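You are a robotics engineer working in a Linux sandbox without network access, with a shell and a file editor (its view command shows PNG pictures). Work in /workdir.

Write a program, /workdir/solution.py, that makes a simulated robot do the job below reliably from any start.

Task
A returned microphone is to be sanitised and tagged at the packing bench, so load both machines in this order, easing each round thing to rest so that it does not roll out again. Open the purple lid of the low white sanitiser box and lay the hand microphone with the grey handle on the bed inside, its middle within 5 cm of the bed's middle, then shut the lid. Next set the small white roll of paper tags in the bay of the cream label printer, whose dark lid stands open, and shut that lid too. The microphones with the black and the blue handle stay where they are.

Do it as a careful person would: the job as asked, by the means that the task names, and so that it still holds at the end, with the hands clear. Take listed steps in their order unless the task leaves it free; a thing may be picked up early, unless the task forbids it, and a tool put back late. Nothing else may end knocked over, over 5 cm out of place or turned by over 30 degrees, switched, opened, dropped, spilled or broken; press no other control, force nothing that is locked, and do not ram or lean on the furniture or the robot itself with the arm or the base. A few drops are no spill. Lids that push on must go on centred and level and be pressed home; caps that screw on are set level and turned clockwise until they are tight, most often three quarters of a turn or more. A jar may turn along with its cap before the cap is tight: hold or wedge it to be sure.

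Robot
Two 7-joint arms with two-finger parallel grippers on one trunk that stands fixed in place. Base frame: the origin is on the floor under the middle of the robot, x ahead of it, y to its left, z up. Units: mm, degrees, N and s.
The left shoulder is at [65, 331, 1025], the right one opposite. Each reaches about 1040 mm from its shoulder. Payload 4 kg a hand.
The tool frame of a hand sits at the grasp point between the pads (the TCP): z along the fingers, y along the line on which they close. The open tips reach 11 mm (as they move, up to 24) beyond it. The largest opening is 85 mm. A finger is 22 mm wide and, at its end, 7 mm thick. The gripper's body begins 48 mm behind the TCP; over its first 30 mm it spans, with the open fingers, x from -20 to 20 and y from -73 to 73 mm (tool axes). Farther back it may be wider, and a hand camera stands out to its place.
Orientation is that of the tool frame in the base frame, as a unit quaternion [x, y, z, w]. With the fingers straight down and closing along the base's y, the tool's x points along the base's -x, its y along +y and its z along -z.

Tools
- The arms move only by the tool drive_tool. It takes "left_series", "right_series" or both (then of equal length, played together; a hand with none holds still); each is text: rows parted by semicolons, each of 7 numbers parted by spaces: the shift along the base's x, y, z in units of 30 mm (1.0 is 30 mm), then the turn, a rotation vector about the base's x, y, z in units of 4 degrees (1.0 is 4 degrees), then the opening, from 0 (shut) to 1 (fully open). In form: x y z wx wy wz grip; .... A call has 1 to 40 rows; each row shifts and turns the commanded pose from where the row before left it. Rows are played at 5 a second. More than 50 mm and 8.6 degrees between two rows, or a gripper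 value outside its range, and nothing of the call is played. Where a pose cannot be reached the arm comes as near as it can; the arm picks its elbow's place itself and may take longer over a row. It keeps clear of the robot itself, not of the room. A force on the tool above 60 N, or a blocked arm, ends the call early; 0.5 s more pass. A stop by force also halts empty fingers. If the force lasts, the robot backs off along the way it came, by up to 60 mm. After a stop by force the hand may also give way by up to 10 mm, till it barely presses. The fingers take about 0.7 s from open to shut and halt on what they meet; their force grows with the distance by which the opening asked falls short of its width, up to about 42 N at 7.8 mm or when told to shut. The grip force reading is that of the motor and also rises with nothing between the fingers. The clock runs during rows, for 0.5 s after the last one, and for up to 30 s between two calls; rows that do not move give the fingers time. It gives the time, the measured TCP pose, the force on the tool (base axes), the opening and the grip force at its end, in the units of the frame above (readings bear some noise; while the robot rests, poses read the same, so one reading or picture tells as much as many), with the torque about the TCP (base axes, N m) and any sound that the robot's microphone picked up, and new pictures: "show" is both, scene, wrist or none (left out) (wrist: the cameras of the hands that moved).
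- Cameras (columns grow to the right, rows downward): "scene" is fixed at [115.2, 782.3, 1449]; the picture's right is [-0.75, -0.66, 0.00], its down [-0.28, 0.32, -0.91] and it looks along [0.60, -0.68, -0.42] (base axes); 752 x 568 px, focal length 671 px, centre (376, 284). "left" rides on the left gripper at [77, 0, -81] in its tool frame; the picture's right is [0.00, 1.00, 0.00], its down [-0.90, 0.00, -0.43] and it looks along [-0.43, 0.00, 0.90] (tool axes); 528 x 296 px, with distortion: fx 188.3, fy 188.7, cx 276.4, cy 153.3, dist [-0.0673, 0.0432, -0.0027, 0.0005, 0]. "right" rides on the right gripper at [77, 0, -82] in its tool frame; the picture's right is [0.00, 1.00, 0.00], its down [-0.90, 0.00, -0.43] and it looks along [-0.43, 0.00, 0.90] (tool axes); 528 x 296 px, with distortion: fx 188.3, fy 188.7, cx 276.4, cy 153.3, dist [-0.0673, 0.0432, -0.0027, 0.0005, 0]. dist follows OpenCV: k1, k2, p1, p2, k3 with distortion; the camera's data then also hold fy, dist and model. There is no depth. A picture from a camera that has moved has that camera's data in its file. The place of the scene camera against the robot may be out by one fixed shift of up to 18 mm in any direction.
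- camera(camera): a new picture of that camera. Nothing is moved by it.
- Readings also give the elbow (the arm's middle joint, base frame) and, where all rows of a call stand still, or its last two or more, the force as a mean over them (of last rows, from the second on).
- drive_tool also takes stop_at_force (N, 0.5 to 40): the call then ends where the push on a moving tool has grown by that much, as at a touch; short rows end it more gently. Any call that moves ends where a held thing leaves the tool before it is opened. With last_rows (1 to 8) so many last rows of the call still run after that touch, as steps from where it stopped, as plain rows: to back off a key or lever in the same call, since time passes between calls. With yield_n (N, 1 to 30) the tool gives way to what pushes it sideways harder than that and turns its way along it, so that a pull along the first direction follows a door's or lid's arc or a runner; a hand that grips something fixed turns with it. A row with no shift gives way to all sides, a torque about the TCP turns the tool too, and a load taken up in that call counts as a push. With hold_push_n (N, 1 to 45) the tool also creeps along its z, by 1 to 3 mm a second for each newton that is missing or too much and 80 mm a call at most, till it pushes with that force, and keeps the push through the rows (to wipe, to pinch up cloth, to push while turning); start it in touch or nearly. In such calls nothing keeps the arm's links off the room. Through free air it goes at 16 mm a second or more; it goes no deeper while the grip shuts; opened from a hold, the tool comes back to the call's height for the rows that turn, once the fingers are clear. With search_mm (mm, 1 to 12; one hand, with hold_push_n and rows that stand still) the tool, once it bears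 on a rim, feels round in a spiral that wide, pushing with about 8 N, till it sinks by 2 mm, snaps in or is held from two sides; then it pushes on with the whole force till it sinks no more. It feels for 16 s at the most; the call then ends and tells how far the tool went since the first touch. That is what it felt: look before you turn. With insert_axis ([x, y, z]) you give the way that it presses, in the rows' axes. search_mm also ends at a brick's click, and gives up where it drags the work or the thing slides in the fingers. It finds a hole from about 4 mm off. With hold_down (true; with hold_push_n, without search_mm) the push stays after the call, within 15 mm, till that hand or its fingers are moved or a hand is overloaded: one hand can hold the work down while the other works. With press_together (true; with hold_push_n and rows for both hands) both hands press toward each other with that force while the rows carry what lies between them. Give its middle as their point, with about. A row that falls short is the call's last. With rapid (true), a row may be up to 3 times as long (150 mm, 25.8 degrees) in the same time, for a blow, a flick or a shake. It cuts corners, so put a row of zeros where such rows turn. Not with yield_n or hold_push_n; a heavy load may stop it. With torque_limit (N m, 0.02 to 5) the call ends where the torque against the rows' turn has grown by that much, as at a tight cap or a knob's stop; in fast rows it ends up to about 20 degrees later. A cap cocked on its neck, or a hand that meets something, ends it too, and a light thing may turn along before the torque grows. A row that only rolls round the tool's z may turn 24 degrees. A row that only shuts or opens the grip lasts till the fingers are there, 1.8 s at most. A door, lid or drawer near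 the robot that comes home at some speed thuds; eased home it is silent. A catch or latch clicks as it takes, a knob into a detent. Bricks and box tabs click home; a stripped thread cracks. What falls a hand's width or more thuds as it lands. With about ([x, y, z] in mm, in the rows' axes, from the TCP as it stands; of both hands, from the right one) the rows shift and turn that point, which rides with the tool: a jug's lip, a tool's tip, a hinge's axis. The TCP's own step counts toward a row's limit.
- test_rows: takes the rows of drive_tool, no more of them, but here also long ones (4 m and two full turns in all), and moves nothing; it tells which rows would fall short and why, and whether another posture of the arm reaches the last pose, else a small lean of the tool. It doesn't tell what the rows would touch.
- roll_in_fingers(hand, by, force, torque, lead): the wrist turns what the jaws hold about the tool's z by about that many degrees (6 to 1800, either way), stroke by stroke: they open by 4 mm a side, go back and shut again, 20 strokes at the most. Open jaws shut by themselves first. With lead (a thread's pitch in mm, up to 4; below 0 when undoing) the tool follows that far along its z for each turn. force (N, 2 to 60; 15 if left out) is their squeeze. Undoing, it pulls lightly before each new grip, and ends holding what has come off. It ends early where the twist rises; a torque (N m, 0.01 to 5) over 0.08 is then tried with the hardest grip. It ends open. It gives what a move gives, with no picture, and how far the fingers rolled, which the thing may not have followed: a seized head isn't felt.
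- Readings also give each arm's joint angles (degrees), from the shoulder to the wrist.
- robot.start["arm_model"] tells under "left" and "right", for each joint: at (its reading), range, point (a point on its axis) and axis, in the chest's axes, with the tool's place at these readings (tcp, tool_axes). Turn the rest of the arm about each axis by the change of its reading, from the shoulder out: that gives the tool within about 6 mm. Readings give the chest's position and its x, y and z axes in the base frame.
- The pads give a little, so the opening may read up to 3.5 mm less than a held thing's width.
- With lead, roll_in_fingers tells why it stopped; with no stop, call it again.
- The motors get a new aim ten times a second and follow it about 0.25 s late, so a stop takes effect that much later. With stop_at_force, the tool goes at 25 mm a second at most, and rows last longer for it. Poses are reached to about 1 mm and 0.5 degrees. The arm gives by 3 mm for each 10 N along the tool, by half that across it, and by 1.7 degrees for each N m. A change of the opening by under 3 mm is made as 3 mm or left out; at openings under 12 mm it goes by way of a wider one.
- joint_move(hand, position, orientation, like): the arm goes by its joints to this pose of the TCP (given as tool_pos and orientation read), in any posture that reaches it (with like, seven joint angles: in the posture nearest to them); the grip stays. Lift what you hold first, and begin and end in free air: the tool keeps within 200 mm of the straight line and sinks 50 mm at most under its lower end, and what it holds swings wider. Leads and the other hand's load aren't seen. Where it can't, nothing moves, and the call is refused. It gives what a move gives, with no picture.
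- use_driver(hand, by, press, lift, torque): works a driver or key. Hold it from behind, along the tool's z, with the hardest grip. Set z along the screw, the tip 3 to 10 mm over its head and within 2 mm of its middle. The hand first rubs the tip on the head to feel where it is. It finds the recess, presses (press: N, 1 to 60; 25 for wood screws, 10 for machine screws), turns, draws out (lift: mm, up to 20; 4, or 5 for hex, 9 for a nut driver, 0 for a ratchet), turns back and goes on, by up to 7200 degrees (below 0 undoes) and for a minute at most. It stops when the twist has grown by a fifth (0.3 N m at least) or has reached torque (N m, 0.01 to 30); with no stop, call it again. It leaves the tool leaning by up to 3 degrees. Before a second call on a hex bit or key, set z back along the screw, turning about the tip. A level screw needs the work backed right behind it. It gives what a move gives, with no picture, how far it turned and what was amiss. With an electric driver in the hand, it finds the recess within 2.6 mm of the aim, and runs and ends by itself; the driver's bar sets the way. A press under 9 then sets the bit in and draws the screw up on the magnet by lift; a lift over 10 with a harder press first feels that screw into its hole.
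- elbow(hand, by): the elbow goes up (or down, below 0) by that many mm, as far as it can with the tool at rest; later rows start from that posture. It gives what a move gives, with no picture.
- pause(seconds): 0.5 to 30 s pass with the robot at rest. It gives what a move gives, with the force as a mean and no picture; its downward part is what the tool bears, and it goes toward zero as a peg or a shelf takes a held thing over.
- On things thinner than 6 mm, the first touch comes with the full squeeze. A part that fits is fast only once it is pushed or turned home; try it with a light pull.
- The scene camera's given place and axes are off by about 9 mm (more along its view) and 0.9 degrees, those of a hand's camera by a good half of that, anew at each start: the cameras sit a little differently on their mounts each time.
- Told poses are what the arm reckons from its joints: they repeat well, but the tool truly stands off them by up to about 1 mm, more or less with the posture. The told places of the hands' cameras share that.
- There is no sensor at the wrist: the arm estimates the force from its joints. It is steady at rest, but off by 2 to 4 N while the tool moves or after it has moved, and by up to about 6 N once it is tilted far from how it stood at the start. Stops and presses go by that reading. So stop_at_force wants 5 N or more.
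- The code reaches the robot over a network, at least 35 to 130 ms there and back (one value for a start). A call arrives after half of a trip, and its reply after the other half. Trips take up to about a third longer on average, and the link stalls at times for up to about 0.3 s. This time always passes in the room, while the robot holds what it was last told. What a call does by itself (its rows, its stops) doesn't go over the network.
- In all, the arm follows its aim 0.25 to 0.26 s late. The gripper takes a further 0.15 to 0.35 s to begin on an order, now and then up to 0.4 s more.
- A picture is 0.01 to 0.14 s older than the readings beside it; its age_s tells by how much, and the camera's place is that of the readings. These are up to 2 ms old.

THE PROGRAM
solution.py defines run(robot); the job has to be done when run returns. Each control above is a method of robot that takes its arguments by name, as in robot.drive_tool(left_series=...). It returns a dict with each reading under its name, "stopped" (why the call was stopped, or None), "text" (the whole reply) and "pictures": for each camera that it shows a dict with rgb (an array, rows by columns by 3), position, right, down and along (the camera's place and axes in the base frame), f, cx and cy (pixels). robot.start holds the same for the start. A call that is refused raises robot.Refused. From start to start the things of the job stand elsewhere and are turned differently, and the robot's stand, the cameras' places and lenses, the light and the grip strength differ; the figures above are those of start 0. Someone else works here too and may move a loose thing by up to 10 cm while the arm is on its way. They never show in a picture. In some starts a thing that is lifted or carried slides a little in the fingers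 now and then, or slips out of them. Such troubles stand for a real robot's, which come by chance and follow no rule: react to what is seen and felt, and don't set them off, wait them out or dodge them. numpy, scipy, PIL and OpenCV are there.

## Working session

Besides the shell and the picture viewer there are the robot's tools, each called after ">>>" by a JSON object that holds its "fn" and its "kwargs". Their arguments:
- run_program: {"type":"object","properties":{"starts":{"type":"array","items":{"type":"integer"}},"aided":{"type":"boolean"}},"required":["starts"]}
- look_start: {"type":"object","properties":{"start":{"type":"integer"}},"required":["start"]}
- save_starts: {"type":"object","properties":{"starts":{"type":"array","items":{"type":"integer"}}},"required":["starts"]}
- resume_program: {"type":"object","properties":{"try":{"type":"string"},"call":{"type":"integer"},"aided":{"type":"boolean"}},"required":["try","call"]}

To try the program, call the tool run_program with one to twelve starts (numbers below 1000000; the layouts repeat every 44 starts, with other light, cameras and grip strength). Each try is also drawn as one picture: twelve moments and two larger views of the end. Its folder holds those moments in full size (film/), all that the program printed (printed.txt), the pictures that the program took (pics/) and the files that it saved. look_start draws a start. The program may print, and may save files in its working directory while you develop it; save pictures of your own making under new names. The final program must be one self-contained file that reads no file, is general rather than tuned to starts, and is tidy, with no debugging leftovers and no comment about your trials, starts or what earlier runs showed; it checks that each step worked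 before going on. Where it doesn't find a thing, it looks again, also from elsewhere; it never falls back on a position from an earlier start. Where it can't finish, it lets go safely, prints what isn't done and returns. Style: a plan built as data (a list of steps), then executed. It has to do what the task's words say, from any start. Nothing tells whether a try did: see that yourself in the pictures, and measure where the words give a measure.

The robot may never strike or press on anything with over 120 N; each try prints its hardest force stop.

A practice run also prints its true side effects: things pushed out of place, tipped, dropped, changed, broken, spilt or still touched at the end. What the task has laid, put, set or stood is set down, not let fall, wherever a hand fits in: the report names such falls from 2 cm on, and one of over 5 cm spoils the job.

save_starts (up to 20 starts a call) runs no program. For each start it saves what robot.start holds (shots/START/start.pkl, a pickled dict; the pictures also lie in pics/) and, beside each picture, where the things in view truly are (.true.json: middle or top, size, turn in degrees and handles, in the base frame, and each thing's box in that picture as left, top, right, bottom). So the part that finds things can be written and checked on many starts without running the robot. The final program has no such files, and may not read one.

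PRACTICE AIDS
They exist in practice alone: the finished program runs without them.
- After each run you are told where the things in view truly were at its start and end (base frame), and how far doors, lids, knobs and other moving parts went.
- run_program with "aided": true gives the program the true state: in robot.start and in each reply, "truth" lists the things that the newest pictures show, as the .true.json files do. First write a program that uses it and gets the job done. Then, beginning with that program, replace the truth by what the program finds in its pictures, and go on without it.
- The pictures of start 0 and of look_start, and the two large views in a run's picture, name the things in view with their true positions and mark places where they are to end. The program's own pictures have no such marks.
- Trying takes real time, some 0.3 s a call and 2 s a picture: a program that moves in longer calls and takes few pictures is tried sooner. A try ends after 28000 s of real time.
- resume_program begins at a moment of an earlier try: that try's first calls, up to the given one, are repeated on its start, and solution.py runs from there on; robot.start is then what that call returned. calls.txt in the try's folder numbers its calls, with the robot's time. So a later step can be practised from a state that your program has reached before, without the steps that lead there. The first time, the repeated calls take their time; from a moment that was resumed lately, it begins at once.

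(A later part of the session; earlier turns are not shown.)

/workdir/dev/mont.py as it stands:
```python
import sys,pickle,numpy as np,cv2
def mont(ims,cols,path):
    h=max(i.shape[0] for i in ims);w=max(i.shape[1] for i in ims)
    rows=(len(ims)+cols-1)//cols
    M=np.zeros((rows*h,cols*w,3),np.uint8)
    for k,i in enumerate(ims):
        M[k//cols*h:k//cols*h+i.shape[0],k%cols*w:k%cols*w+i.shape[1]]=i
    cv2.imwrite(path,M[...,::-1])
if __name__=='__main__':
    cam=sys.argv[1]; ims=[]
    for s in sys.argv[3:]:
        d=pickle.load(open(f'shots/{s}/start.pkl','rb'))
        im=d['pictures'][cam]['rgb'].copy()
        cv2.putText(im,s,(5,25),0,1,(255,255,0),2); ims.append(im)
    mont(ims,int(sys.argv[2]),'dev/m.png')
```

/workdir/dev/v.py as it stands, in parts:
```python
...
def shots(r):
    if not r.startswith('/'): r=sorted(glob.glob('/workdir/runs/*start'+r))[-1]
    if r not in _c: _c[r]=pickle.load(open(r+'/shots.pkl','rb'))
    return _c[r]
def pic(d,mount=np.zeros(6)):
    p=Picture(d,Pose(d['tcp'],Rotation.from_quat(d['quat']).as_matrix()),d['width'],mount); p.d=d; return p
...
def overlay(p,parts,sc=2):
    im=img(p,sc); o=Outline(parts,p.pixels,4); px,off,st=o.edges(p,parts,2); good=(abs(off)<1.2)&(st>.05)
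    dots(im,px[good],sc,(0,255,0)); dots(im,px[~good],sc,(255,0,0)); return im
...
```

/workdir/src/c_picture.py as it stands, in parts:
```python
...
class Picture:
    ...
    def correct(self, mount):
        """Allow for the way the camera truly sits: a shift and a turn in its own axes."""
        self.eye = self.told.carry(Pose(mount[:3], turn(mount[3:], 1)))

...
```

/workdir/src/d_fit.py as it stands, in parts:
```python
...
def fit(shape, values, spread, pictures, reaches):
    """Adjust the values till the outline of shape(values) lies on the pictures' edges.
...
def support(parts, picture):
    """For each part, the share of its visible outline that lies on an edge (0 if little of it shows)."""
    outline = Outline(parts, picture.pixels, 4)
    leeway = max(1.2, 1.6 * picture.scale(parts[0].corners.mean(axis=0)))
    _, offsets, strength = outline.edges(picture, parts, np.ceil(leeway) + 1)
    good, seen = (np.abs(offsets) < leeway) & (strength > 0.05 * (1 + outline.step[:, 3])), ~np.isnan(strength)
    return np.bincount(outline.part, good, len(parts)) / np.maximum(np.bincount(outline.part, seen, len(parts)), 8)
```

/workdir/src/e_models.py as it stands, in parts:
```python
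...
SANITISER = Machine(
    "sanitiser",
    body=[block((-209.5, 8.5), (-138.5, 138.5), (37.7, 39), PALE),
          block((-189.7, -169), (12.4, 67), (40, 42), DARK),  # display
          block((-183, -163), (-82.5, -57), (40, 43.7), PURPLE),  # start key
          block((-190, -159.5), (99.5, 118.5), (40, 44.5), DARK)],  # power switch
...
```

>>> {"fn": "run_program", "kwargs": {"starts": [112,113,114,115,116,117,118,119,120,121], "aided": true}}

```text
start 112: the program ran to its end; ended at 249 s after 101 calls; force stops 0; side effects: none; picture: runs/014_start112/film.png
truly, at the start (base frame, mm): microphone sanitiser lid middle [879.0, 410.0, 966.0], turned to -0.0 degrees (shut 0.0, open 100.0); hand microphone middle [660.0, 437.0, 902.0], turned 72.0 degrees; tag roll middle [546.0, -177.0, 895.0], turned 19.0 degrees; label printer roll bay top [900.0, -130.0, 942.0], turned -90.0 degrees; label printer lid middle [986.0, -130.0, 992.0], turned to 100.0 degrees (shut 0.0, open 100.0); uncrimped badge middle [510.0, -270.0, 883.0], turned -90.0 degrees; battery pack middle [500.0, 90.0, 890.0], turned -80.0 degrees; foam windscreen middle [530.0, 720.0, 912.0]; uncrimped badge middle [510.0, -340.0, 883.0], turned -90.0 degrees; hand microphone middle [490.0, 431.0, 902.0], turned -80.0 degrees; foam windscreen middle [530.0, 810.0, 912.0]; field recorder record key middle [626.0, 95.0, 917.0], slid to -0.0 (shut 0.0, open 3.0); hand microphone middle [560.0, 441.0, 902.0], turned -85.0 degrees; battery pack middle [500.0, 200.0, 890.0], turned -90.0 degrees; uncrimped badge middle [510.0, -410.0, 883.0], turned -90.0 degrees
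truly, at the end (base frame, mm): microphone sanitiser lid middle [879.0, 410.0, 966.0], turned to -0.0 degrees (shut 0.0, open 100.0); tag roll middle [899.0, -130.0, 957.0], turned 9.0 degrees; label printer roll bay top [900.0, -130.0, 942.0], turned -90.0 degrees; label printer lid middle [897.0, -130.0, 971.0], turned to -0.0 degrees (shut 0.0, open 100.0); battery pack middle [500.0, 200.0, 890.0], turned -90.0 degrees; uncrimped badge middle [510.0, -270.0, 883.0], turned -90.0 degrees; uncrimped badge middle [510.0, -340.0, 883.0], turned -90.0 degrees; hand microphone middle [490.0, 431.0, 902.0], turned -80.0 degrees; field recorder  switch middle [619.0, 160.0, 919.0], turned to -7.0 degrees (shut -7.0, open 7.0); battery pack middle [500.0, 90.0, 890.0], turned -80.0 degrees; badge press lever middle [758.0, -370.0, 1120.0], turned to -42.0 degrees (shut -42.0, open 0.0); uncrimped badge middle [510.0, -410.0, 883.0], turned -90.0 degrees; hand microphone middle [560.0, 441.0, 902.0], turned -85.0 degrees; field recorder record key middle [626.0, 95.0, 917.0], slid to -0.0 (shut 0.0, open 3.0); field recorder battery lid middle [731.0, 123.0, 936.0], turned to -0.0 degrees (shut 0.0, open 100.0); field recorder middle [707.0, 121.0, 904.0], turned -86.0 degrees
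truly, parts that move: microphone sanitiser lid turns from 0 (shut) to 100 (open) degrees: -0 at the start, -0 to 97.2 on the way, -0 at the end; label printer lid turns from 0 (shut) to 100 (open) degrees: 100 at the start, -0 to 100 on the way, -0 at the end; field recorder record key slides from 0 (shut) to 3 (open) mm: -0 at the start, -0 to -0 on the way, -0 at the end; field recorder  switch turns from -7 (shut) to 7 (open) degrees: -7 at the start, -7 to -7 on the way, -7 at the end; field recorder battery lid turns from 0 (shut) to 100 (open) degrees: -0 at the start, -0 to -0 on the way, -0 at the end; badge press lever turns from -42 (shut) to 0 (open) degrees: -42 at the start, -42 to -42 on the way, -42 at the end; microphone sanitiser start key slides from 0 (shut) to 3 (open) mm: -0 at the start, -0 to -0 on the way, -0 at the end; microphone sanitiser power switch turns from -7 (shut) to 7 (open) degrees: -7 at the start, -7 to -7 on the way, -7 at the end
Both machines are loaded and shut.

start 113: the program ran to its end; ended at 282 s after 119 calls; force stops 0; side effects: none; picture: runs/014_start113/film.png
truly, at the start (base frame, mm): microphone sanitiser lid middle [911.0, -331.0, 966.0], turned to -0.0 degrees (shut 0.0, open 100.0); hand microphone middle [720.0, -209.0, 902.0], turned 26.0 degrees; tag roll middle [293.0, -557.0, 895.0], turned 178.0 degrees; label printer roll bay top [544.0, -728.0, 942.0], turned -135.0 degrees; label printer lid middle [605.0, -789.0, 992.0], turned to 100.0 degrees (shut 0.0, open 100.0); battery pack middle [417.0, -290.0, 890.0], turned -125.0 degrees; hand microphone middle [651.0, -42.0, 902.0], turned -125.0 degrees; field recorder record key middle [510.0, -375.0, 917.0], slid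 to -0.0 (shut 0.0, open 3.0); battery pack middle [495.0, -212.0, 890.0], turned -135.0 degrees; field recorder  switch middle [551.0, -324.0, 919.0], turned to -7.0 degrees (shut -7.0, open 7.0); hand microphone middle [708.0, -84.0, 902.0], turned -130.0 degrees; field recorder battery lid middle [604.0, -430.0, 936.0], turned to -0.0 degrees (shut 0.0, open 100.0); field recorder middle [585.0, -414.0, 904.0], turned -131.0 degrees; uncrimped badge middle [170.0, -552.0, 883.0], turned -135.0 degrees; label printer power switch middle [498.0, -605.0, 944.0], turned to -7.0 degrees (shut -7.0, open 7.0); label printer print key middle [438.0, -651.0, 942.0], slid to -0.0 (shut 0.0, open 3.0)
truly, at the end (base frame, mm): microphone sanitiser lid middle [911.0, -332.0, 966.0], turned to -0.0 degrees (shut 0.0, open 100.0); microphone sanitiser bed top [912.0, -332.0, 920.0], turned -135.0 degrees; label printer roll bay top [545.0, -728.0, 942.0], turned -135.0 degrees; label printer lid middle [543.0, -726.0, 971.0], turned to -0.0 degrees (shut 0.0, open 100.0); battery pack middle [417.0, -290.0, 890.0], turned -125.0 degrees; field recorder  switch middle [551.0, -324.0, 919.0], turned to -7.0 degrees (shut -7.0, open 7.0); battery pack middle [495.0, -212.0, 890.0], turned -135.0 degrees; field recorder record key middle [510.0, -375.0, 917.0], slid to -0.0 (shut 0.0, open 3.0); field recorder battery lid middle [604.0, -430.0, 936.0], turned to -0.0 degrees (shut 0.0, open 100.0); field recorder middle [585.0, -414.0, 904.0], turned -131.0 degrees; hand microphone middle [651.0, -42.0, 902.0], turned -125.0 degrees; hand microphone middle [708.0, -84.0, 902.0], turned -130.0 degrees; label printer power switch middle [499.0, -605.0, 944.0], turned to -7.0 degrees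 (shut -7.0, open 7.0)
truly, parts that move: microphone sanitiser lid turns from 0 (shut) to 100 (open) degrees: -0 at the start, -0 to 94.9 on the way, -0 at the end; label printer lid turns from 0 (shut) to 100 (open) degrees: 100 at the start, -0 to 100 on the way, -0 at the end; field recorder record key slides from 0 (shut) to 3 (open) mm: -0 at the start, -0 to -0 on the way, -0 at the end; field recorder  switch turns from -7 (shut) to 7 (open) degrees: -7 at the start, -7 to -7 on the way, -7 at the end; field recorder battery lid turns from 0 (shut) to 100 (open) degrees: -0 at the start, -0 to -0 on the way, -0 at the end; label printer power switch turns from -7 (shut) to 7 (open) degrees: -7 at the start, -7 to -7 on the way, -7 at the end; label printer print key slides from 0 (shut) to 3 (open) mm: -0 at the start, -0 to -0 on the way, -0 at the end; microphone sanitiser start key slides from 0 (shut) to 3 (open) mm: -0 at the start, -0 to -0 on the way, -0 at the end
Could not find the sanitiser: the views of the sanitiser do not agree.
Both machines are loaded and shut.

start 114: the program ran to its end; ended at 250 s after 101 calls; force stops 0; side effects: none; picture: runs/014_start114/film.png
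truly, at the start (base frame, mm): microphone sanitiser lid middle [879.0, 410.0, 966.0], turned to -0.0 degrees (shut 0.0, open 100.0); hand microphone middle [670.0, 352.0, 902.0], turned -104.0 degrees; tag roll middle [535.0, -48.0, 895.0], turned 111.0 degrees; label printer roll bay top [900.0, -130.0, 942.0], turned -90.0 degrees; label printer lid middle [986.0, -130.0, 992.0], turned to 100.0 degrees (shut 0.0, open 100.0); battery pack middle [500.0, 90.0, 890.0], turned -80.0 degrees; uncrimped badge middle [510.0, -270.0, 883.0], turned -90.0 degrees; foam windscreen middle [530.0, 720.0, 912.0]; hand microphone middle [490.0, 431.0, 902.0], turned -80.0 degrees; uncrimped badge middle [510.0, -340.0, 883.0], turned -90.0 degrees; field recorder record key middle [626.0, 95.0, 917.0], slid to -0.0 (shut 0.0, open 3.0); battery pack middle [500.0, 200.0, 890.0], turned -90.0 degrees; field recorder  switch middle [619.0, 160.0, 919.0], turned to -7.0 degrees (shut -7.0, open 7.0); hand microphone middle [560.0, 441.0, 902.0], turned -85.0 degrees
truly, at the end (base frame, mm): microphone sanitiser lid middle [879.0, 410.0, 966.0], turned to -0.0 degrees (shut 0.0, open 100.0); tag roll middle [900.0, -131.0, 957.0], turned 91.0 degrees; label printer roll bay top [900.0, -130.0, 942.0], turned -90.0 degrees; label printer lid middle [897.0, -130.0, 971.0], turned to -0.0 degrees (shut 0.0, open 100.0); battery pack middle [500.0, 200.0, 890.0], turned -90.0 degrees; uncrimped badge middle [510.0, -270.0, 883.0], turned -90.0 degrees; uncrimped badge middle [510.0, -340.0, 883.0], turned -90.0 degrees; hand microphone middle [490.0, 431.0, 902.0], turned -80.0 degrees; field recorder  switch middle [619.0, 160.0, 919.0], turned to -7.0 degrees (shut -7.0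, open 7.0); battery pack middle [500.0, 90.0, 890.0], turned -80.0 degrees; uncrimped badge middle [510.0, -410.0, 883.0], turned -90.0 degrees; badge press lever middle [758.0, -370.0, 1120.0], turned to -42.0 degrees (shut -42.0, open 0.0); hand microphone middle [560.0, 441.0, 902.0], turned -85.0 degrees; field recorder record key middle [626.0, 95.0, 917.0], slid to -0.0 (shut 0.0, open 3.0); field recorder battery lid middle [731.0, 123.0, 936.0], turned to -0.0 degrees (shut 0.0, open 100.0); field recorder middle [707.0, 121.0, 904.0], turned -86.0 degrees
truly, parts that move: microphone sanitiser lid turns from 0 (shut) to 100 (open) degrees: -0 at the start, -0 to 96.6 on the way, -0 at the end; label printer lid turns from 0 (shut) to 100 (open) degrees: 100 at the start, -0 to 100 on the way, -0 at the end; field recorder record key slides from 0 (shut) to 3 (open) mm: -0 at the start, -0 to -0 on the way, -0 at the end; field recorder  switch turns from -7 (shut) to 7 (open) degrees: -7 at the start, -7 to -7 on the way, -7 at the end; field recorder battery lid turns from 0 (shut) to 100 (open) degrees: -0 at the start, -0 to -0 on the way, -0 at the end; badge press lever turns from -42 (shut) to 0 (open) degrees: -42 at the start, -42 to -42 on the way, -42 at the end; microphone sanitiser start key slides from 0 (shut) to 3 (open) mm: -0 at the start, -0 to -0 on the way, -0 at the end; microphone sanitiser power switch turns from -7 (shut) to 7 (open) degrees: -7 at the start, -7 to -7 on the way, -7 at the end
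Both machines are loaded and shut.

start 115: the program ran to its end; ended at 314 s after 130 calls; force stops 0; side effects: none; picture: runs/014_start115/film.png
truly, at the start (base frame, mm): microphone sanitiser lid middle [879.0, 410.0, 966.0], turned to -0.0 degrees (shut 0.0, open 100.0); hand microphone middle [630.0, 451.0, 902.0], turned -90.0 degrees; tag roll middle [543.0, -149.0, 895.0], turned 31.0 degrees; label printer roll bay top [900.0, -130.0, 942.0], turned -90.0 degrees; label printer lid middle [986.0, -130.0, 992.0], turned to 100.0 degrees (shut 0.0, open 100.0); battery pack middle [500.0, 200.0, 890.0], turned -90.0 degrees; hand microphone middle [490.0, 431.0, 902.0], turned -80.0 degrees; battery pack middle [500.0, 90.0, 890.0], turned -80.0 degrees; hand microphone middle [560.0, 441.0, 902.0], turned -85.0 degrees; field recorder  switch middle [619.0, 160.0, 919.0], turned to -7.0 degrees (shut -7.0, open 7.0); uncrimped badge middle [510.0, -270.0, 883.0], turned -90.0 degrees; field recorder record key middle [626.0, 95.0, 917.0], slid to -0.0 (shut 0.0, open 3.0); uncrimped badge middle [510.0, -340.0, 883.0], turned -90.0 degrees; field recorder middle [707.0, 121.0, 904.0], turned -86.0 degrees
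truly, at the end (base frame, mm): microphone sanitiser lid middle [879.0, 410.0, 966.0], turned to -0.0 degrees (shut 0.0, open 100.0); tag roll middle [900.0, -128.0, 957.0], turned 4.0 degrees; label printer roll bay top [900.0, -130.0, 942.0], turned -90.0 degrees; label printer lid middle [897.0, -130.0, 971.0], turned to -0.0 degrees (shut 0.0, open 100.0); battery pack middle [500.0, 200.0, 890.0], turned -90.0 degrees; uncrimped badge middle [510.0, -270.0, 883.0], turned -90.0 degrees; uncrimped badge middle [510.0, -340.0, 883.0], turned -90.0 degrees; hand microphone middle [490.0, 431.0, 902.0], turned -80.0 degrees; field recorder  switch middle [619.0, 160.0, 919.0], turned to -7.0 degrees (shut -7.0, open 7.0); battery pack middle [500.0, 90.0, 890.0], turned -80.0 degrees; uncrimped badge middle [510.0, -410.0, 883.0], turned -90.0 degrees; badge press lever middle [758.0, -370.0, 1120.0], turned to -42.0 degrees (shut -42.0, open 0.0); hand microphone middle [560.0, 441.0, 902.0], turned -85.0 degrees; field recorder record key middle [626.0, 95.0, 917.0], slid to -0.0 (shut 0.0, open 3.0); field recorder middle [707.0, 121.0, 904.0], turned -86.0 degrees; field recorder battery lid middle [731.0, 123.0, 936.0], turned to -0.0 degrees (shut 0.0, open 100.0)
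truly, parts that move: microphone sanitiser lid turns from 0 (shut) to 100 (open) degrees: -0 at the start, -0 to 96.5 on the way, -0 at the end; label printer lid turns from 0 (shut) to 100 (open) degrees: 100 at the start, -0 to 100 on the way, -0 at the end; field recorder  switch turns from -7 (shut) to 7 (open) degrees: -7 at the start, -7 to -7 on the way, -7 at the end; field recorder record key slides from 0 (shut) to 3 (open) mm: -0 at the start, -0 to -0 on the way, -0 at the end; field recorder battery lid turns from 0 (shut) to 100 (open) degrees: -0 at the start, -0 to -0 on the way, -0 at the end; badge press lever turns from -42 (shut) to 0 (open) degrees: -42 at the start, -42 to -42 on the way, -42 at the end; microphone sanitiser start key slides from 0 (shut) to 3 (open) mm: -0 at the start, -0 to -0 on the way, -0 at the end; microphone sanitiser power switch turns from -7 (shut) to 7 (open) degrees: -7 at the start, -7 to -7 on the way, -7 at the end
Could not set the tag roll in the bay: the tag roll is no longer where it was seen.
Could not set the tag roll in the bay: it slipped out of the right hand.
Both machines are loaded and shut.

start 116: the program ran to its end; ended at 245 s after 101 calls; force stops 0; side effects: none; picture: runs/014_start116/film.png
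truly, at the start (base frame, mm): microphone sanitiser lid middle [879.0, 460.0, 966.0], turned to -0.0 degrees (shut 0.0, open 100.0); hand microphone middle [666.0, 390.0, 902.0], turned -107.0 degrees; tag roll middle [577.0, -46.0, 895.0], turned -133.0 degrees; label printer roll bay top [900.0, -80.0, 942.0], turned -90.0 degrees; label printer lid middle [986.0, -80.0, 992.0], turned to 100.0 degrees (shut 0.0, open 100.0); hand microphone middle [490.0, 481.0, 902.0], turned -80.0 degrees; battery pack middle [500.0, 140.0, 890.0], turned -80.0 degrees; foam windscreen middle [530.0, 770.0, 912.0]; uncrimped badge middle [510.0, -220.0, 883.0], turned -90.0 degrees; field recorder record key middle [626.0, 145.0, 917.0], slid to -0.0 (shut 0.0, open 3.0); hand microphone middle [560.0, 491.0, 902.0], turned -85.0 degrees
truly, at the end (base frame, mm): microphone sanitiser lid middle [879.0, 460.0, 966.0], turned to -0.0 degrees (shut 0.0, open 100.0); tag roll middle [900.0, -80.0, 957.0], turned -143.0 degrees; label printer roll bay top [900.0, -80.0, 942.0], turned -90.0 degrees; label printer lid middle [897.0, -80.0, 971.0], turned to -0.0 degrees (shut 0.0, open 100.0); battery pack middle [500.0, 250.0, 890.0], turned -90.0 degrees; uncrimped badge middle [510.0, -220.0, 883.0], turned -90.0 degrees; uncrimped badge middle [510.0, -290.0, 883.0], turned -90.0 degrees; battery pack middle [500.0, 140.0, 890.0], turned -80.0 degrees; field recorder  switch middle [619.0, 210.0, 919.0], turned to -7.0 degrees (shut -7.0, open 7.0); uncrimped badge middle [510.0, -360.0, 883.0], turned -90.0 degrees; badge press lever middle [758.0, -320.0, 1120.0], turned to -42.0 degrees (shut -42.0, open 0.0); field recorder record key middle [626.0, 145.0, 917.0],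 slid to -0.0 (shut 0.0, open 3.0); hand microphone middle [490.0, 481.0, 902.0], turned -80.0 degrees; hand microphone middle [560.0, 491.0, 902.0], turned -85.0 degrees; field recorder middle [707.0, 171.0, 904.0], turned -86.0 degrees; field recorder battery lid middle [731.0, 173.0, 936.0], turned to -0.0 degrees (shut 0.0, open 100.0)
truly, parts that move: microphone sanitiser lid turns from 0 (shut) to 100 (open) degrees: -0 at the start, -0 to 97.6 on the way, -0 at the end; label printer lid turns from 0 (shut) to 100 (open) degrees: 100 at the start, -0 to 100 on the way, -0 at the end; field recorder record key slides from 0 (shut) to 3 (open) mm: -0 at the start, -0 to -0 on the way, -0 at the end; field recorder  switch turns from -7 (shut) to 7 (open) degrees: -7 at the start, -7 to -7 on the way, -7 at the end; field recorder battery lid turns from 0 (shut) to 100 (open) degrees: -0 at the start, -0 to -0 on the way, -0 at the end; badge press lever turns from -42 (shut) to 0 (open) degrees: -42 at the start, -42 to -42 on the way, -42 at the end; microphone sanitiser start key slides from 0 (shut) to 3 (open) mm: -0 at the start, -0 to -0 on the way, -0 at the end; microphone sanitiser power switch turns from -7 (shut) to 7 (open) degrees: -7 at the start, -7 to -7 on the way, -7 at the end
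Both machines are loaded and shut.

start 117: the program ran to its end; ended at 262 s after 107 calls; force stops 0; side effects: none; picture: runs/014_start117/film.png
truly, at the start (base frame, mm): microphone sanitiser lid middle [876.0, -366.0, 966.0], turned to -0.0 degrees (shut 0.0, open 100.0); hand microphone middle [761.0, -186.0, 902.0], turned -128.0 degrees; tag roll middle [287.0, -568.0, 895.0], turned 28.0 degrees; label printer roll bay top [509.0, -763.0, 942.0], turned -135.0 degrees; label printer lid middle [570.0, -824.0, 992.0], turned to 100.0 degrees (shut 0.0, open 100.0); field recorder record key middle [475.0, -410.0, 917.0], slid to -0.0 (shut 0.0, open 3.0); battery pack middle [382.0, -325.0, 890.0], turned -125.0 degrees; field recorder  switch middle [516.0, -360.0, 919.0], turned to -7.0 degrees (shut -7.0, open 7.0); field recorder battery lid middle [569.0, -465.0, 936.0], turned to -0.0 degrees (shut 0.0, open 100.0); field recorder middle [550.0, -449.0, 904.0], turned -131.0 degrees; battery pack middle [460.0, -247.0, 890.0], turned -135.0 degrees; label printer power switch middle [463.0, -640.0, 944.0], turned to -7.0 degrees (shut -7.0, open 7.0); hand microphone middle [616.0, -77.0, 902.0], turned -125.0 degrees; label printer print key middle [403.0, -686.0, 942.0], slid to -0.0 (shut 0.0, open 3.0); hand microphone middle [673.0, -119.0, 902.0], turned -130.0 degrees; uncrimped badge middle [135.0, -587.0, 883.0], turned -135.0 degrees
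truly, at the end (base frame, mm): microphone sanitiser lid middle [876.0, -367.0, 966.0], turned to -0.0 degrees (shut 0.0, open 100.0); label printer roll bay top [510.0, -764.0, 942.0], turned -135.0 degrees; label printer lid middle [507.0, -761.0, 971.0], turned to -0.0 degrees (shut 0.0, open 100.0); battery pack middle [460.0, -247.0, 890.0], turned -135.0 degrees; field recorder  switch middle [516.0, -360.0, 919.0], turned to -7.0 degrees (shut -7.0, open 7.0); battery pack middle [382.0, -325.0, 890.0], turned -125.0 degrees; field recorder record key middle [475.0, -410.0, 917.0], slid to -0.0 (shut 0.0, open 3.0); field recorder battery lid middle [569.0, -465.0, 936.0], turned to -0.0 degrees (shut 0.0, open 100.0); field recorder middle [550.0, -449.0, 904.0], turned -131.0 degrees; hand microphone middle [616.0, -77.0, 902.0], turned -125.0 degrees; hand microphone middle [673.0, -119.0, 902.0], turned -130.0 degrees; microphone sanitiser start key middle [746.0, -336.0, 922.0], slid to -0.0 (shut 0.0, open 3.0)
truly, parts that move: microphone sanitiser lid turns from 0 (shut) to 100 (open) degrees: -0 at the start, -0 to 96.5 on the way, -0 at the end; label printer lid turns from 0 (shut) to 100 (open) degrees: 100 at the start, -0 to 100 on the way, -0 at the end; field recorder record key slides from 0 (shut) to 3 (open) mm: -0 at the start, -0 to -0 on the way, -0 at the end; field recorder  switch turns from -7 (shut) to 7 (open) degrees: -7 at the start, -7 to -7 on the way, -7 at the end; field recorder battery lid turns from 0 (shut) to 100 (open) degrees: -0 at the start, -0 to -0 on the way, -0 at the end; label printer power switch turns from -7 (shut) to 7 (open) degrees: -7 at the start, -7 to -7 on the way, -7 at the end; label printer print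 key slides from 0 (shut) to 3 (open) mm: -0 at the start, -0 to -0 on the way, -0 at the end; badge press lever turns from -42 (shut) to 0 (open) degrees: -42 at the start, -42 to -42 on the way, -42 at the end
Both machines are loaded and shut.

start 118: the program ran to its end; ended at 253 s after 103 calls; force stops 0; side effects: none; picture: runs/014_start118/film.png
truly, at the start (base frame, mm): microphone sanitiser lid middle [879.0, 410.0, 966.0], turned to -0.0 degrees (shut 0.0, open 100.0); hand microphone middle [630.0, 451.0, 902.0], turned -90.0 degrees; tag roll middle [576.0, -74.0, 895.0], turned -129.0 degrees; label printer roll bay top [900.0, -130.0, 942.0], turned -90.0 degrees; label printer lid middle [986.0, -130.0, 992.0], turned to 100.0 degrees (shut 0.0, open 100.0); battery pack middle [500.0, 90.0, 890.0], turned -80.0 degrees; uncrimped badge middle [510.0, -270.0, 883.0], turned -90.0 degrees; foam windscreen middle [530.0, 720.0, 912.0]; uncrimped badge middle [510.0, -340.0, 883.0], turned -90.0 degrees; field recorder record key middle [626.0, 95.0, 917.0], slid to -0.0 (shut 0.0, open 3.0); hand microphone middle [490.0, 431.0, 902.0], turned -80.0 degrees; foam windscreen middle [530.0, 810.0, 912.0]
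truly, at the end (base frame, mm): microphone sanitiser lid middle [879.0, 410.0, 966.0], turned to -0.0 degrees (shut 0.0, open 100.0); tag roll middle [902.0, -130.0, 957.0], turned -140.0 degrees; label printer roll bay top [900.0, -130.0, 942.0], turned -90.0 degrees; label printer lid middle [897.0, -130.0, 971.0], turned to -0.0 degrees (shut 0.0, open 100.0); battery pack middle [500.0, 200.0, 890.0], turned -90.0 degrees; uncrimped badge middle [510.0, -270.0, 883.0], turned -90.0 degrees; uncrimped badge middle [510.0, -340.0, 883.0], turned -90.0 degrees; hand microphone middle [490.0, 431.0, 902.0], turned -80.0 degrees; field recorder  switch middle [619.0, 160.0, 919.0], turned to -7.0 degrees (shut -7.0, open 7.0); battery pack middle [500.0, 90.0, 890.0], turned -80.0 degrees; uncrimped badge middle [510.0, -410.0, 883.0], turned -90.0 degrees; badge press lever middle [758.0, -370.0, 1120.0], turned to -42.0 degrees (shut -42.0, open 0.0); hand microphone middle [560.0, 441.0, 902.0], turned -85.0 degrees; field recorder record key middle [626.0, 95.0, 917.0], slid to -0.0 (shut 0.0, open 3.0); field recorder middle [707.0, 121.0, 904.0], turned -86.0 degrees; field recorder battery lid middle [731.0, 123.0, 936.0], turned to -0.0 degrees (shut 0.0, open 100.0)
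truly, parts that move: microphone sanitiser lid turns from 0 (shut) to 100 (open) degrees: -0 at the start, -0 to 97.7 on the way, -0 at the end; label printer lid turns from 0 (shut) to 100 (open) degrees: 100 at the start, -0 to 100 on the way, -0 at the end; field recorder record key slides from 0 (shut) to 3 (open) mm: -0 at the start, -0 to -0 on the way, -0 at the end; field recorder  switch turns from -7 (shut) to 7 (open) degrees: -7 at the start, -7 to -7 on the way, -7 at the end; field recorder battery lid turns from 0 (shut) to 100 (open) degrees: -0 at the start, -0 to -0 on the way, -0 at the end; badge press lever turns from -42 (shut) to 0 (open) degrees: -42 at the start, -42 to -42 on the way, -42 at the end; microphone sanitiser start key slides from 0 (shut) to 3 (open) mm: -0 at the start, -0 to -0 on the way, -0 at the end; microphone sanitiser power switch turns from -7 (shut) to 7 (open) degrees: -7 at the start, -7 to -7 on the way, -7 at the end
Both machines are loaded and shut.

start 119: the program ran to its end; ended at 246 s after 103 calls; force stops 0; side effects: none; picture: runs/014_start119/film.png
truly, at the start (base frame, mm): microphone sanitiser lid middle [879.0, 460.0, 966.0], turned to -0.0 degrees (shut 0.0, open 100.0); hand microphone middle [669.0, 503.0, 902.0], turned 77.0 degrees; tag roll middle [611.0, -129.0, 895.0], turned -96.0 degrees; label printer roll bay top [900.0, -80.0, 942.0], turned -90.0 degrees; label printer lid middle [986.0, -80.0, 992.0], turned to 100.0 degrees (shut 0.0, open 100.0); uncrimped badge middle [510.0, -220.0, 883.0], turned -90.0 degrees; battery pack middle [500.0, 140.0, 890.0], turned -80.0 degrees; battery pack middle [500.0, 250.0, 890.0], turned -90.0 degrees;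 hand microphone middle [490.0, 481.0, 902.0], turned -80.0 degrees; uncrimped badge middle [510.0, -290.0, 883.0], turned -90.0 degrees; field recorder record key middle [626.0, 145.0, 917.0], slid to -0.0 (shut 0.0, open 3.0); field recorder  switch middle [619.0, 210.0, 919.0], turned to -7.0 degrees (shut -7.0, open 7.0); hand microphone middle [560.0, 491.0, 902.0], turned -85.0 degrees; uncrimped badge middle [510.0, -360.0, 883.0], turned -90.0 degrees
truly, at the end (base frame, mm): microphone sanitiser lid middle [879.0, 460.0, 966.0], turned to -0.0 degrees (shut 0.0, open 100.0); tag roll middle [899.0, -81.0, 957.0], turned -96.0 degrees; label printer roll bay top [900.0, -80.0, 942.0], turned -90.0 degrees; label printer lid middle [897.0, -80.0, 971.0], turned to -0.0 degrees (shut 0.0, open 100.0); battery pack middle [500.0, 250.0, 890.0], turned -90.0 degrees; uncrimped badge middle [510.0, -220.0, 883.0], turned -90.0 degrees; uncrimped badge middle [510.0, -290.0, 883.0], turned -90.0 degrees; battery pack middle [500.0, 140.0, 890.0], turned -80.0 degrees; field recorder  switch middle [619.0, 210.0, 919.0], turned to -7.0 degrees (shut -7.0, open 7.0); uncrimped badge middle [510.0, -360.0, 883.0], turned -90.0 degrees; badge press lever middle [758.0, -320.0, 1120.0], turned to -42.0 degrees (shut -42.0, open 0.0); field recorder record key middle [626.0, 145.0, 917.0], slid to -0.0 (shut 0.0, open 3.0); hand microphone middle [490.0, 481.0, 902.0], turned -80.0 degrees; hand microphone middle [560.0, 491.0, 902.0], turned -85.0 degrees; field recorder middle [707.0, 171.0, 904.0], turned -86.0 degrees; field recorder battery lid middle [731.0, 173.0, 936.0], turned to -0.0 degrees (shut 0.0, open 100.0)
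truly, parts that move: microphone sanitiser lid turns from 0 (shut) to 100 (open) degrees: -0 at the start, -0 to 96.7 on the way, -0 at the end; label printer lid turns from 0 (shut) to 100 (open) degrees: 100 at the start, -0 to 100 on the way, -0 at the end; field recorder record key slides from 0 (shut) to 3 (open) mm: -0 at the start, -0 to -0 on the way, -0 at the end; field recorder  switch turns from -7 (shut) to 7 (open) degrees: -7 at the start, -7 to -7 on the way, -7 at the end; field recorder battery lid turns from 0 (shut) to 100 (open) degrees: -0 at the start, -0 to -0 on the way, -0 at the end; badge press lever turns from -42 (shut) to 0 (open) degrees: -42 at the start, -42 to -42 on the way, -42 at the end; microphone sanitiser start key slides from 0 (shut) to 3 (open) mm: -0 at the start, -0 to -0 on the way, -0 at the end; microphone sanitiser power switch turns from -7 (shut) to 7 (open) degrees: -7 at the start, -7 to -7 on the way, -7 at the end
Both machines are loaded and shut.

start 120: the program ran to its end; ended at 252 s after 101 calls; force stops 0; side effects: none; picture: runs/014_start120/film.png
truly, at the start (base frame, mm): microphone sanitiser lid middle [876.0, -367.0, 966.0], turned to -0.0 degrees (shut 0.0, open 100.0); hand microphone middle [729.0, -162.0, 902.0], turned -135.0 degrees; tag roll middle [279.0, -472.0, 895.0], turned 134.0 degrees; label printer roll bay top [509.0, -764.0, 942.0], turned -135.0 degrees; label printer lid middle [570.0, -825.0, 992.0], turned to 100.0 degrees (shut 0.0, open 100.0); hand microphone middle [616.0, -77.0, 902.0], turned -125.0 degrees; field recorder record key middle [474.0, -410.0, 917.0], slid to -0.0 (shut 0.0, open 3.0); battery pack middle [460.0, -247.0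, 890.0], turned -135.0 degrees; hand microphone middle [673.0, -120.0, 902.0], turned -130.0 degrees; battery pack middle [382.0, -325.0, 890.0], turned -125.0 degrees; field recorder  switch middle [516.0, -360.0, 919.0], turned to -7.0 degrees (shut -7.0, open 7.0); label printer power switch middle [463.0, -640.0, 944.0], turned to -7.0 degrees (shut -7.0, open 7.0); field recorder battery lid middle [568.0, -465.0, 936.0], turned to -0.0 degrees (shut 0.0, open 100.0); label printer print key middle [403.0, -686.0, 942.0], slid to -0.0 (shut 0.0, open 3.0); field recorder middle [550.0, -449.0, 904.0], turned -131.0 degrees; uncrimped badge middle [134.0, -587.0, 883.0], turned -135.0 degrees
truly, at the end (base frame, mm): microphone sanitiser lid middle [876.0, -367.0, 966.0], turned to -0.0 degrees (shut 0.0, open 100.0); microphone sanitiser bed top [877.0, -368.0, 920.0], turned -135.0 degrees; label printer roll bay top [509.0, -764.0, 942.0], turned -135.0 degrees; label printer lid middle [507.0, -762.0, 971.0], turned to -0.0 degrees (shut 0.0, open 100.0); battery pack middle [460.0, -247.0, 890.0], turned -135.0 degrees; field recorder  switch middle [516.0, -360.0, 919.0], turned to -7.0 degrees (shut -7.0, open 7.0); battery pack middle [382.0, -325.0, 890.0], turned -125.0 degrees; field recorder record key middle [474.0, -410.0, 917.0], slid to -0.0 (shut 0.0, open 3.0); field recorder battery lid middle [568.0, -465.0, 936.0], turned to -0.0 degrees (shut 0.0, open 100.0); field recorder middle [550.0, -449.0, 904.0], turned -131.0 degrees; hand microphone middle [616.0, -77.0, 902.0], turned -125.0 degrees; hand microphone middle [673.0, -120.0, 902.0], turned -130.0 degrees; microphone sanitiser start key middle [746.0, -336.0, 922.0], slid to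 -0.0 (shut 0.0, open 3.0)
truly, parts that move: microphone sanitiser lid turns from 0 (shut) to 100 (open) degrees: -0 at the start, -0 to 96.8 on the way, -0 at the end; label printer lid turns from 0 (shut) to 100 (open) degrees: 100 at the start, -0 to 100 on the way, -0 at the end; field recorder record key slides from 0 (shut) to 3 (open) mm: -0 at the start, -0 to -0 on the way, -0 at the end; field recorder  switch turns from -7 (shut) to 7 (open) degrees: -7 at the start, -7 to -7 on the way, -7 at the end; label printer power switch turns from -7 (shut) to 7 (open) degrees: -7 at the start, -7 to -7 on the way, -7 at the end; field recorder battery lid turns from 0 (shut) to 100 (open) degrees: -0 at the start, -0 to -0 on the way, -0 at the end; label printer print key slides from 0 (shut) to 3 (open) mm: -0 at the start, -0 to -0 on the way, -0 at the end; badge press lever turns from -42 (shut) to 0 (open) degrees: -42 at the start, -42 to -42 on the way, -42 at the end
Both machines are loaded and shut.

start 121: the program ran to its end; ended at 272 s after 114 calls; force stops 0; side effects: none; picture: runs/014_start121/film.png
truly, at the start (base frame, mm): microphone sanitiser lid middle [879.0, 410.0, 966.0], turned to -0.0 degrees (shut 0.0, open 100.0); hand microphone middle [615.0, 291.0, 902.0], turned 3.0 degrees; tag roll middle [539.0, -59.0, 895.0], turned 24.0 degrees; label printer roll bay top [900.0, -130.0, 942.0], turned -90.0 degrees; label printer lid middle [986.0, -130.0, 992.0], turned to 100.0 degrees (shut 0.0, open 100.0); battery pack middle [500.0, 90.0, 890.0], turned -80.0 degrees; uncrimped badge middle [510.0, -270.0, 883.0], turned -90.0 degrees; foam windscreen middle [530.0, 720.0, 912.0]; hand microphone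 middle [490.0, 431.0, 902.0], turned -80.0 degrees; uncrimped badge middle [510.0, -340.0, 883.0], turned -90.0 degrees; field recorder record key middle [626.0, 95.0, 917.0], slid to -0.0 (shut 0.0, open 3.0); foam windscreen middle [530.0, 810.0, 912.0]; battery pack middle [500.0, 200.0, 890.0], turned -90.0 degrees; hand microphone middle [560.0, 441.0, 902.0], turned -85.0 degrees; field recorder  switch middle [619.0, 160.0, 919.0], turned to -7.0 degrees (shut -7.0, open 7.0)
truly, at the end (base frame, mm): microphone sanitiser lid middle [879.0, 410.0, 966.0], turned to -0.0 degrees (shut 0.0, open 100.0); tag roll middle [900.0, -130.0, 957.0], turned 3.0 degrees; label printer roll bay top [900.0, -130.0, 942.0], turned -90.0 degrees; label printer lid middle [897.0, -130.0, 971.0], turned to -0.0 degrees (shut 0.0, open 100.0); battery pack middle [500.0, 200.0, 890.0], turned -90.0 degrees; uncrimped badge middle [510.0, -270.0, 883.0], turned -90.0 degrees; uncrimped badge middle [510.0, -340.0, 883.0], turned -90.0 degrees; hand microphone middle [490.0, 431.0, 902.0], turned -80.0 degrees; field recorder  switch middle [619.0, 160.0, 919.0], turned to -7.0 degrees (shut -7.0, open 7.0); battery pack middle [500.0, 90.0, 890.0], turned -80.0 degrees; uncrimped badge middle [510.0, -410.0, 883.0], turned -90.0 degrees; badge press lever middle [758.0, -370.0, 1120.0], turned to -42.0 degrees (shut -42.0, open 0.0); hand microphone middle [560.0, 441.0, 902.0], turned -85.0 degrees; field recorder record key middle [626.0, 95.0, 917.0], slid to -0.0 (shut 0.0, open 3.0); field recorder middle [707.0, 121.0, 904.0], turned -86.0 degrees; field recorder battery lid middle [731.0, 123.0, 936.0], turned to -0.0 degrees (shut 0.0, open 100.0)
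truly, parts that move: microphone sanitiser lid turns from 0 (shut) to 100 (open) degrees: -0 at the start, -0 to 97 on the way, -0 at the end; label printer lid turns from 0 (shut) to 100 (open) degrees: 100 at the start, -0 to 100 on the way, -0 at the end; field recorder record key slides from 0 (shut) to 3 (open) mm: -0 at the start, -0 to -0 on the way, -0 at the end; field recorder  switch turns from -7 (shut) to 7 (open) degrees: -7 at the start, -7 to -7 on the way, -7 at the end; field recorder battery lid turns from 0 (shut) to 100 (open) degrees: -0 at the start, -0 to -0 on the way, -0 at the end; badge press lever turns from -42 (shut) to 0 (open) degrees: -42 at the start, -42 to -42 on the way, -42 at the end; microphone sanitiser start key slides from 0 (shut) to 3 (open) mm: -0 at the start, -0 to -0 on the way, -0 at the end; microphone sanitiser power switch turns from -7 (shut) to 7 (open) degrees: -7 at the start, -7 to -7 on the way, -7 at the end
Could not lay the grey microphone on the bed: the grey microphone is no longer where it was seen.
Both machines are loaded and shut.
```

```bash
cd /workdir && python dev/sum.py 014; sed -n 1,45p runs/014_start113/log.txt | cut -c1-200| sed 's/ j .*el [-0-9 ]*/ /'
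```

```text
112 meas9 min0.81 ang1 S:0.92e3 S:0.91e2 S:0.68e3 push:thud S:none/0.43 S:1.00e0 S:0.93e1 S:none/0.34 push:thud S:none/0.32 BOTH
113 meas9 min0.90 ang2 [the views of the sanitiser do not agree.] S:0.92e1 f:0.86m6 S:0.77e4 S:none/0.64 S:none/0.53 S:1.00e19 f:1.00m19 S:0.94e2 S:0.85e2 S:none/0.43 BOTH
114 meas9 min0.92 ang2 S:0.87e3 S:0.93e2 S:0.82e3 S:none/0.59 S:1.00e2 S:0.94e1 S:0.79e2 S:none/0.38 BOTH
115 meas9 min0.92 ang1 S:0.92e3 S:0.91e1 S:0.81e3 push:thud S:none/0.50 S:1.00e1 f:0.14m4 [the tag roll is no longer where it was seen.] S:1.00e2 STOP:put [it slipped out of the right hand.] S:none/0.40 S:1.00e2 S:0.97e2 S:none/0.52 S:none/0.37 BOTH
116 meas9 min0.92 ang1 S:0.90e1 S:0.87e1 S:none/0.57 S:none/0.56 S:1.00e1 S:0.92e2 S:none/0.42 push:thud S:none/0.38 BOTH
117 meas9 min0.85 ang2 S:0.86e2 f:0.94m7 S:0.90e2 S:none/0.64 push:thud S:none/0.56 S:1.00e19 f:1.00m18 S:0.90e2 S:0.83e2 push:thud S:none/0.41 BOTH
118 meas9 min0.84 ang1 S:0.85e2 S:0.94e2 S:0.72e4 push:thud S:none/0.50 S:1.00e13 f:1.00m13 S:0.94e1 S:none/0.42 push:thud S:none/0.43 BOTH
119 meas9 min0.92 ang1 S:0.90e2 S:0.88e2 S:0.81e3 push:thud S:none/0.54 S:0.99e18 f:1.00m18 S:0.94e2 S:none/0.42 push:thud S:none/0.39 BOTH
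120 meas9 min0.92 ang2 S:0.81e2 f:1.00m8 S:0.99e3 S:0.71e4 S:none/0.53 S:1.00e2 S:0.98e1 S:0.90e2 push:thud S:none/0.42 BOTH
121 meas9 min0.88 ang1 S:0.86e3 f:0.10m3 [the grey microphone is no longer where it was se] S:0.85e20 f:0.93m19 S:0.90e3 S:none/0.58 S:none/0.51 S:1.00e1 S:0.95e0 S:none/0.35 S:none/0.37 BOTH
#1 t9 lj get_ready.unwind p 419.7 249.9 1199.8 F -4 1 -2 w 85.1 0 
#2 t19 rj get_ready.unwind p 420.1 -249.9 1200.6 F -2 1 1 w 85.1 0 
#3 t20 ld locate.survey p 419.8 250.5 1199.7 F -4 2 -3 w 85.1 0 
#4 pic 0 left locate.survey
   spot sanitiser 0.90 943.5 -370.7 -45.2 -0.2 ERR -11.5 4.3 -0.2 -0.2 cpu 3.0
#5 t24 rd locate.survey p 420.1 -249.9 1199.3 F -1 2 1 w 85.1 0 
#6 pic 1 right locate.survey
   spot sanitiser 0.96 951.6 -365.8 -44.7 0.1 ERR -3.4 9.2 0.3 0.1 cpu 2.9
#7 t30 rd locate p 807.1 -223.8 1065.2 F -1 1 1 w 85.1 0 
#8 pic 2 right locate
   spot sanitiser 0.75 960.0 -370.7 -44.7 -0.0 ERR 5.0 4.3 0.3 -0.0 cpu 0.4
#9 t34 rd locate p 824.5 -289.2 1071.2 F -0 -0 -1 w 85.1 0 
#10 pic 3 right locate
#11 t39 rd locate p 796.5 -257.0 1059.6 F 1 -1 1 w 85.1 0 
#12 pic 4 right locate
Could not find the sanitiser: the views of the sanitiser do not agree.
#13 t40 ld withdraw p 420.2 250.1 1200.1 F -4 1 -2 w 85.1 0 
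#14 t40 lj withdraw.unwind p 420.2 250.3 1200.1 F -3 1 -2 w 85.1 0 
#15 t41 rd withdraw.let_go.grip p 796.6 -257.2 1059.2 F 1 -1 0 w 85.1 0 
#16 t43 rd withdraw.let_go p 776.8 -241.7 1102.7 F 0 -0 -0 w 85.1 0 
#17 t47 rd withdraw p 419.6 -249.1 1199.7 F 1 2 0 w 85.1 0 
#18 t49 rj withdraw.unwind p 420.0 -249.8 1199.4 F -1 3 -1 w 85.1 0 
#19 t50 ld locate.survey p 420.2 250.2 1200.3 F -3 0 -2 w 85.1 0 
#20 pic 5 left locate.survey
   spot sanitiser 0.90 943.6 -369.9 -45.2 -0.2 ERR -11.4 5.1 -0.2 -0.2 cpu 2.5
#21 t53 rd locate.survey p 419.3 -249.7 1201.3 F -0 3 -1 w 85.1 0 
#22 pic 6 right locate.survey
   spot sanitiser 0.94 951.8 -365.9 -44.7 -0.1 ERR -3.2 9.1 0.3 -0.1 cpu 2.8
#23 t59 rd locate p 807.3 -222.5 1066.8 F -0 1 1 w 85.1 0 
#24 pic 7 right locate
   spot sanitiser 0.72 959.9 -373.5 -45.0 -0.1 ERR 4.9 1.5 -0.0 -0.1 cpu 0.4
#25 t63 rd locate p 823.9 -291.5 1073.4 F -0 0 1 w 85.1 0 
#26 pic 8 right locate
#27 t67 rd locate p 796.7 -259.5 1062.0 F -0 1 0 w 85.1 0 
#28 pic 9 right locate
   calibrated 952.0 -375.7 -44.9 -0.1 ERR -3.0 -0.7 0.1 -0.1 mount 3.93 4.70 -2.28 0.26 0.54 -0.12
#29 t70 rd open_lid.look p 807.6 -231.9 1066.6 F -0 1 1 w 85.1 0 
#30 pic 10 right open_lid.look
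   measure sanitiser 1.19 952.3 -374.3 -44.9 -0.2 ERR -2.7 0.7 0.1 -0.2 cpu 1.6
#31 t74 rd open_lid p 812.8 -235.8 994.7 F -0 2 1 w 0.0 21 
#32 t83 rd open_lid p 922.0 -348.7 1078.5 F -2 4 1 w 0.0 21 
#33 t88 rd open_lid p 979.8 -409.4 1063.3 F -2 4 1 w 0.0 21 
#34 t89 rd open_lid p 925.8 -379.2 1096.3 F 1 3 -0 w 0.0 21 
#35 t91 rd open_lid.look p 809.5 -232.4 1065.4 F 1 2 2 w 84.8 0 
#36 pic 11 right open_lid.look
```

```bash
cd /workdir && cat dev/v.py | head -70; cat dev/show.py; grep -A3 "load.search" runs/014_start121/log.txt | grep sight | cut -c1-300
```

```text
import sys,pickle,glob,time,os
sys.path.insert(0,'/workdir/dev')
from mont import mont
for f in sorted(glob.glob('/workdir/src/[a-f]_*.py')): exec(compile(open(f).read(),f,'exec'))
np.set_printoptions(precision=1,suppress=True,linewidth=160)
RUNS=sorted(glob.glob('/workdir/runs/009*'))+['/workdir/runs/008_start3','/workdir/runs/008_start6']
_c={}
def shots(r):
    if not r.startswith('/'): r=sorted(glob.glob('/workdir/runs/*start'+r))[-1]
    if r not in _c: _c[r]=pickle.load(open(r+'/shots.pkl','rb'))
    return _c[r]
def pic(d,mount=np.zeros(6)):
    p=Picture(d,Pose(d['tcp'],Rotation.from_quat(d['quat']).as_matrix()),d['width'],mount); p.d=d; return p
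def img(p,sc=2,raw=False):
    im=np.nan_to_num(p.rgb-12,nan=0).clip(0,255).astype(np.uint8)
    im[np.isnan(p.rgb[...,0])]=(0,60,60)
    return cv2.resize(im,None,fx=sc,fy=sc,interpolation=cv2.INTER_CUBIC)
def dots(im,px,sc=2,col=(0,255,0),r=1):
    for u,v in px:
        if np.isfinite(u+v) and abs(u)+abs(v)<1e4: cv2.circle(im,(int((u+.5)*sc*8-4),int((v+.5)*sc*8-4)),r*8,col,-1,cv2.LINE_AA,3)
def true_machine(S,name,i=None):
    order=S if i is None else [S[k] for k in sorted(range(len(S)),key=lambda k:abs(k-i))]
    for d in order:
        for t in d['truth'] or []:
            if t['name']==name: return upright(*t['pivot'][:2],BENCH,np.degrees(np.arctan2(-t['axis'][0],t['axis'][1]))),t['now']
SL,PL='microphone sanitiser lid','label printer lid'
MOUNTS=pickle.load(open('/workdir/dev/mounts.pkl','rb'))
def cpic(r,d):
    if not r.startswith('/'): r=sorted(glob.glob('/workdir/runs/*start'+r))[-1]
    return pic(d,MOUNTS.get((r,d["cam"]),np.zeros(6)))
def true_mics(S,d):
    P,_=true_machine(S,SL); out={}
    for t in d['truth'] or []:
        if t['name']=='hand microphone':
            l=P.local(t['centre']); k='blue' if np.hypot(l[0]+450,l[1]-21)<8 else 'black' if np.hypot(l[0]+380,l[1]-31)<8 else 'grey'
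            out[k]=upright(*t['centre'],t['yaw'])
    return out
def true_roll(d):
    for t in d['truth'] or []:
        if t['name']=='tag roll': return np.array(t['centre']),t['tilt']
def ortho(p,P,xs,ys,sc):
    g=np.stack(np.meshgrid(np.arange(*xs,1/sc),np.arange(*ys,1/sc),[0.]),-1)[:,:,0]
    return np.nan_to_num(p.colours(p.pixels(P.place(g)))-12).clip(0,255).astype(np.uint8)
def overlay(p,parts,sc=2):
    im=img(p,sc); o=Outline(parts,p.pixels,4); px,off,st=o.edges(p,parts,2); good=(abs(off)<1.2)&(st>.05)
    dots(im,px[good],sc,(0,255,0)); dots(im,px[~good],sc,(255,0,0)); return im
def npic(d): return pic(d,d['mount'])
def NEW(pat='01*'): return [r for r in sorted(glob.glob('/workdir/runs/'+pat)) if os.path.exists(r+'/shots.pkl')]
def station_values(d):
    at,yaw,angle=d['station']; return np.array([*at[:2],yaw,angle])
import sys,pickle,numpy as np,cv2
sys.path.insert(0,'dev')
from mont import mont
S=pickle.load(open(sys.argv[1],'rb')); sc=float(sys.argv[2]); cols=int(sys.argv[3])
idx=[int(a) for a in sys.argv[4:]] or range(len(S))
ims=[]
for i in idx:
    im=cv2.resize(S[i]['rgb'],None,fx=sc,fy=sc,interpolation=cv2.INTER_CUBIC)
    cv2.putText(im,f"{i} {S[i].get('tag','')}",(5,22),0,.7,(255,255,0),2); ims.append(im)
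mont(ims,cols,'dev/m.png')
   sight at 613.4 293.5 902.0 yaw 3 tilt 0 ERR -1.5 2.6 -0.0 yaw -0 true tilt 1 cpu 4.3 | 1.00(559 442 902)q-0.50 h-0.03 0.86(613 294 902)q-0.12 h-0.09 0.85(490 432 902)q-0.29 h-0.46 0.63(634 294 902)q-0.04 h-0.31
   sight at 528.1 270.4 918.7 yaw -1 tilt 1 ERR -1.0 10.4 16.7 yaw -2 true tilt 1 cpu 4.0 | 1.00(559 442 902)q-0.49 h-0.03 0.91(490 431 902)q-0.28 h-0.46 0.85(528 270 919)q-0.08 h-0.08 0.84(529 263 902)q-0.09 h-0.08
   sight at 881.1 412.7 942.0 yaw -87 tilt 0 ERR -1.8 -1.8 0.0 yaw 1 true tilt 1 cpu 4.6 | 0.90(881 413 942)q-0.17 h-0.09 0.54(890 449 902)q0.38 h-1.02 0.53(933 430 902)q0.14 h0.04 0.48(891 400 902)q-0.12 h-0.09
   sight at 539.2 -60.1 895.0 yaw 0 tilt 0 ERR 0.2 -1.1 0.0 yaw 0 true tilt 0 cpu 1.3 | 1.00(539 -60 895) 0.31(628 79 895) 0.28(620 146 895) 0.27(616 93 957)
   sight at 900.1 -130.2 957.0 yaw 0 tilt 0 ERR 0.1 -0.2 0.0 yaw 0 true tilt 0 cpu 1.4 | 0.95(900 -130 957) 0.43(761 -68 895) 0.33(799 -393 885) 0.29(919 77 957)
```

```bash
cd /workdir && cat > dev/t22.py <<'E'
from v import *
S=shots('113'); m=SANITISER
P=[pic(S[i]) for i in (2,3,4)]
def shape(trial):
    for p in P: p.correct(trial[4:])
    return m.shape(trial)
v0=[960.0,-370.7,-44.7,0,0,0,0,0,0,0]
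ims=[overlay(p,shape(np.array(v0)),1) for p in P]
v=fit(shape,v0,[10, 10, 3, 3, 3, 3, 6, 0.3, 0.3, 0.3],P,(14,10,6,4,3,2))
print(v,[support(shape(v),p) for p in P])
ims+=[overlay(p,shape(v),1) for p in P]
v=fit(shape,v0,[10, 10, 3, 3, 3, 3, 6, 0.3, 0.3, 0.3],P,(14,14,14,10,10,6,6,4,3,2))
print(v,[support(shape(v),p) for p in P])
ims+=[overlay(p,shape(v),1) for p in P]
mont(ims,3,'/workdir/dev/m.png')
E
cd dev && python t22.py
```

```text
[ 952.6 -375.9  -45.    -0.3    3.4    4.4   -2.1    0.4    0.5    0.1] [array([0. , 0.7, 0.4, 0. , 0.7, 0.7]), array([1. , 1. , 0.9, 0.9, 1. , 1. ]), array([0.9, 1. , 0.7, 1. , 0.9, 1. ])]
[ 952.6 -375.9  -45.    -0.3    3.4    4.4   -2.1    0.4    0.5    0.1] [array([0. , 0.7, 0.4, 0. , 0.7, 0.7]), array([1. , 1. , 0.9, 0.9, 1. , 1. ]), array([0.9, 1. , 0.7, 1. , 0.9, 1. ])]
```

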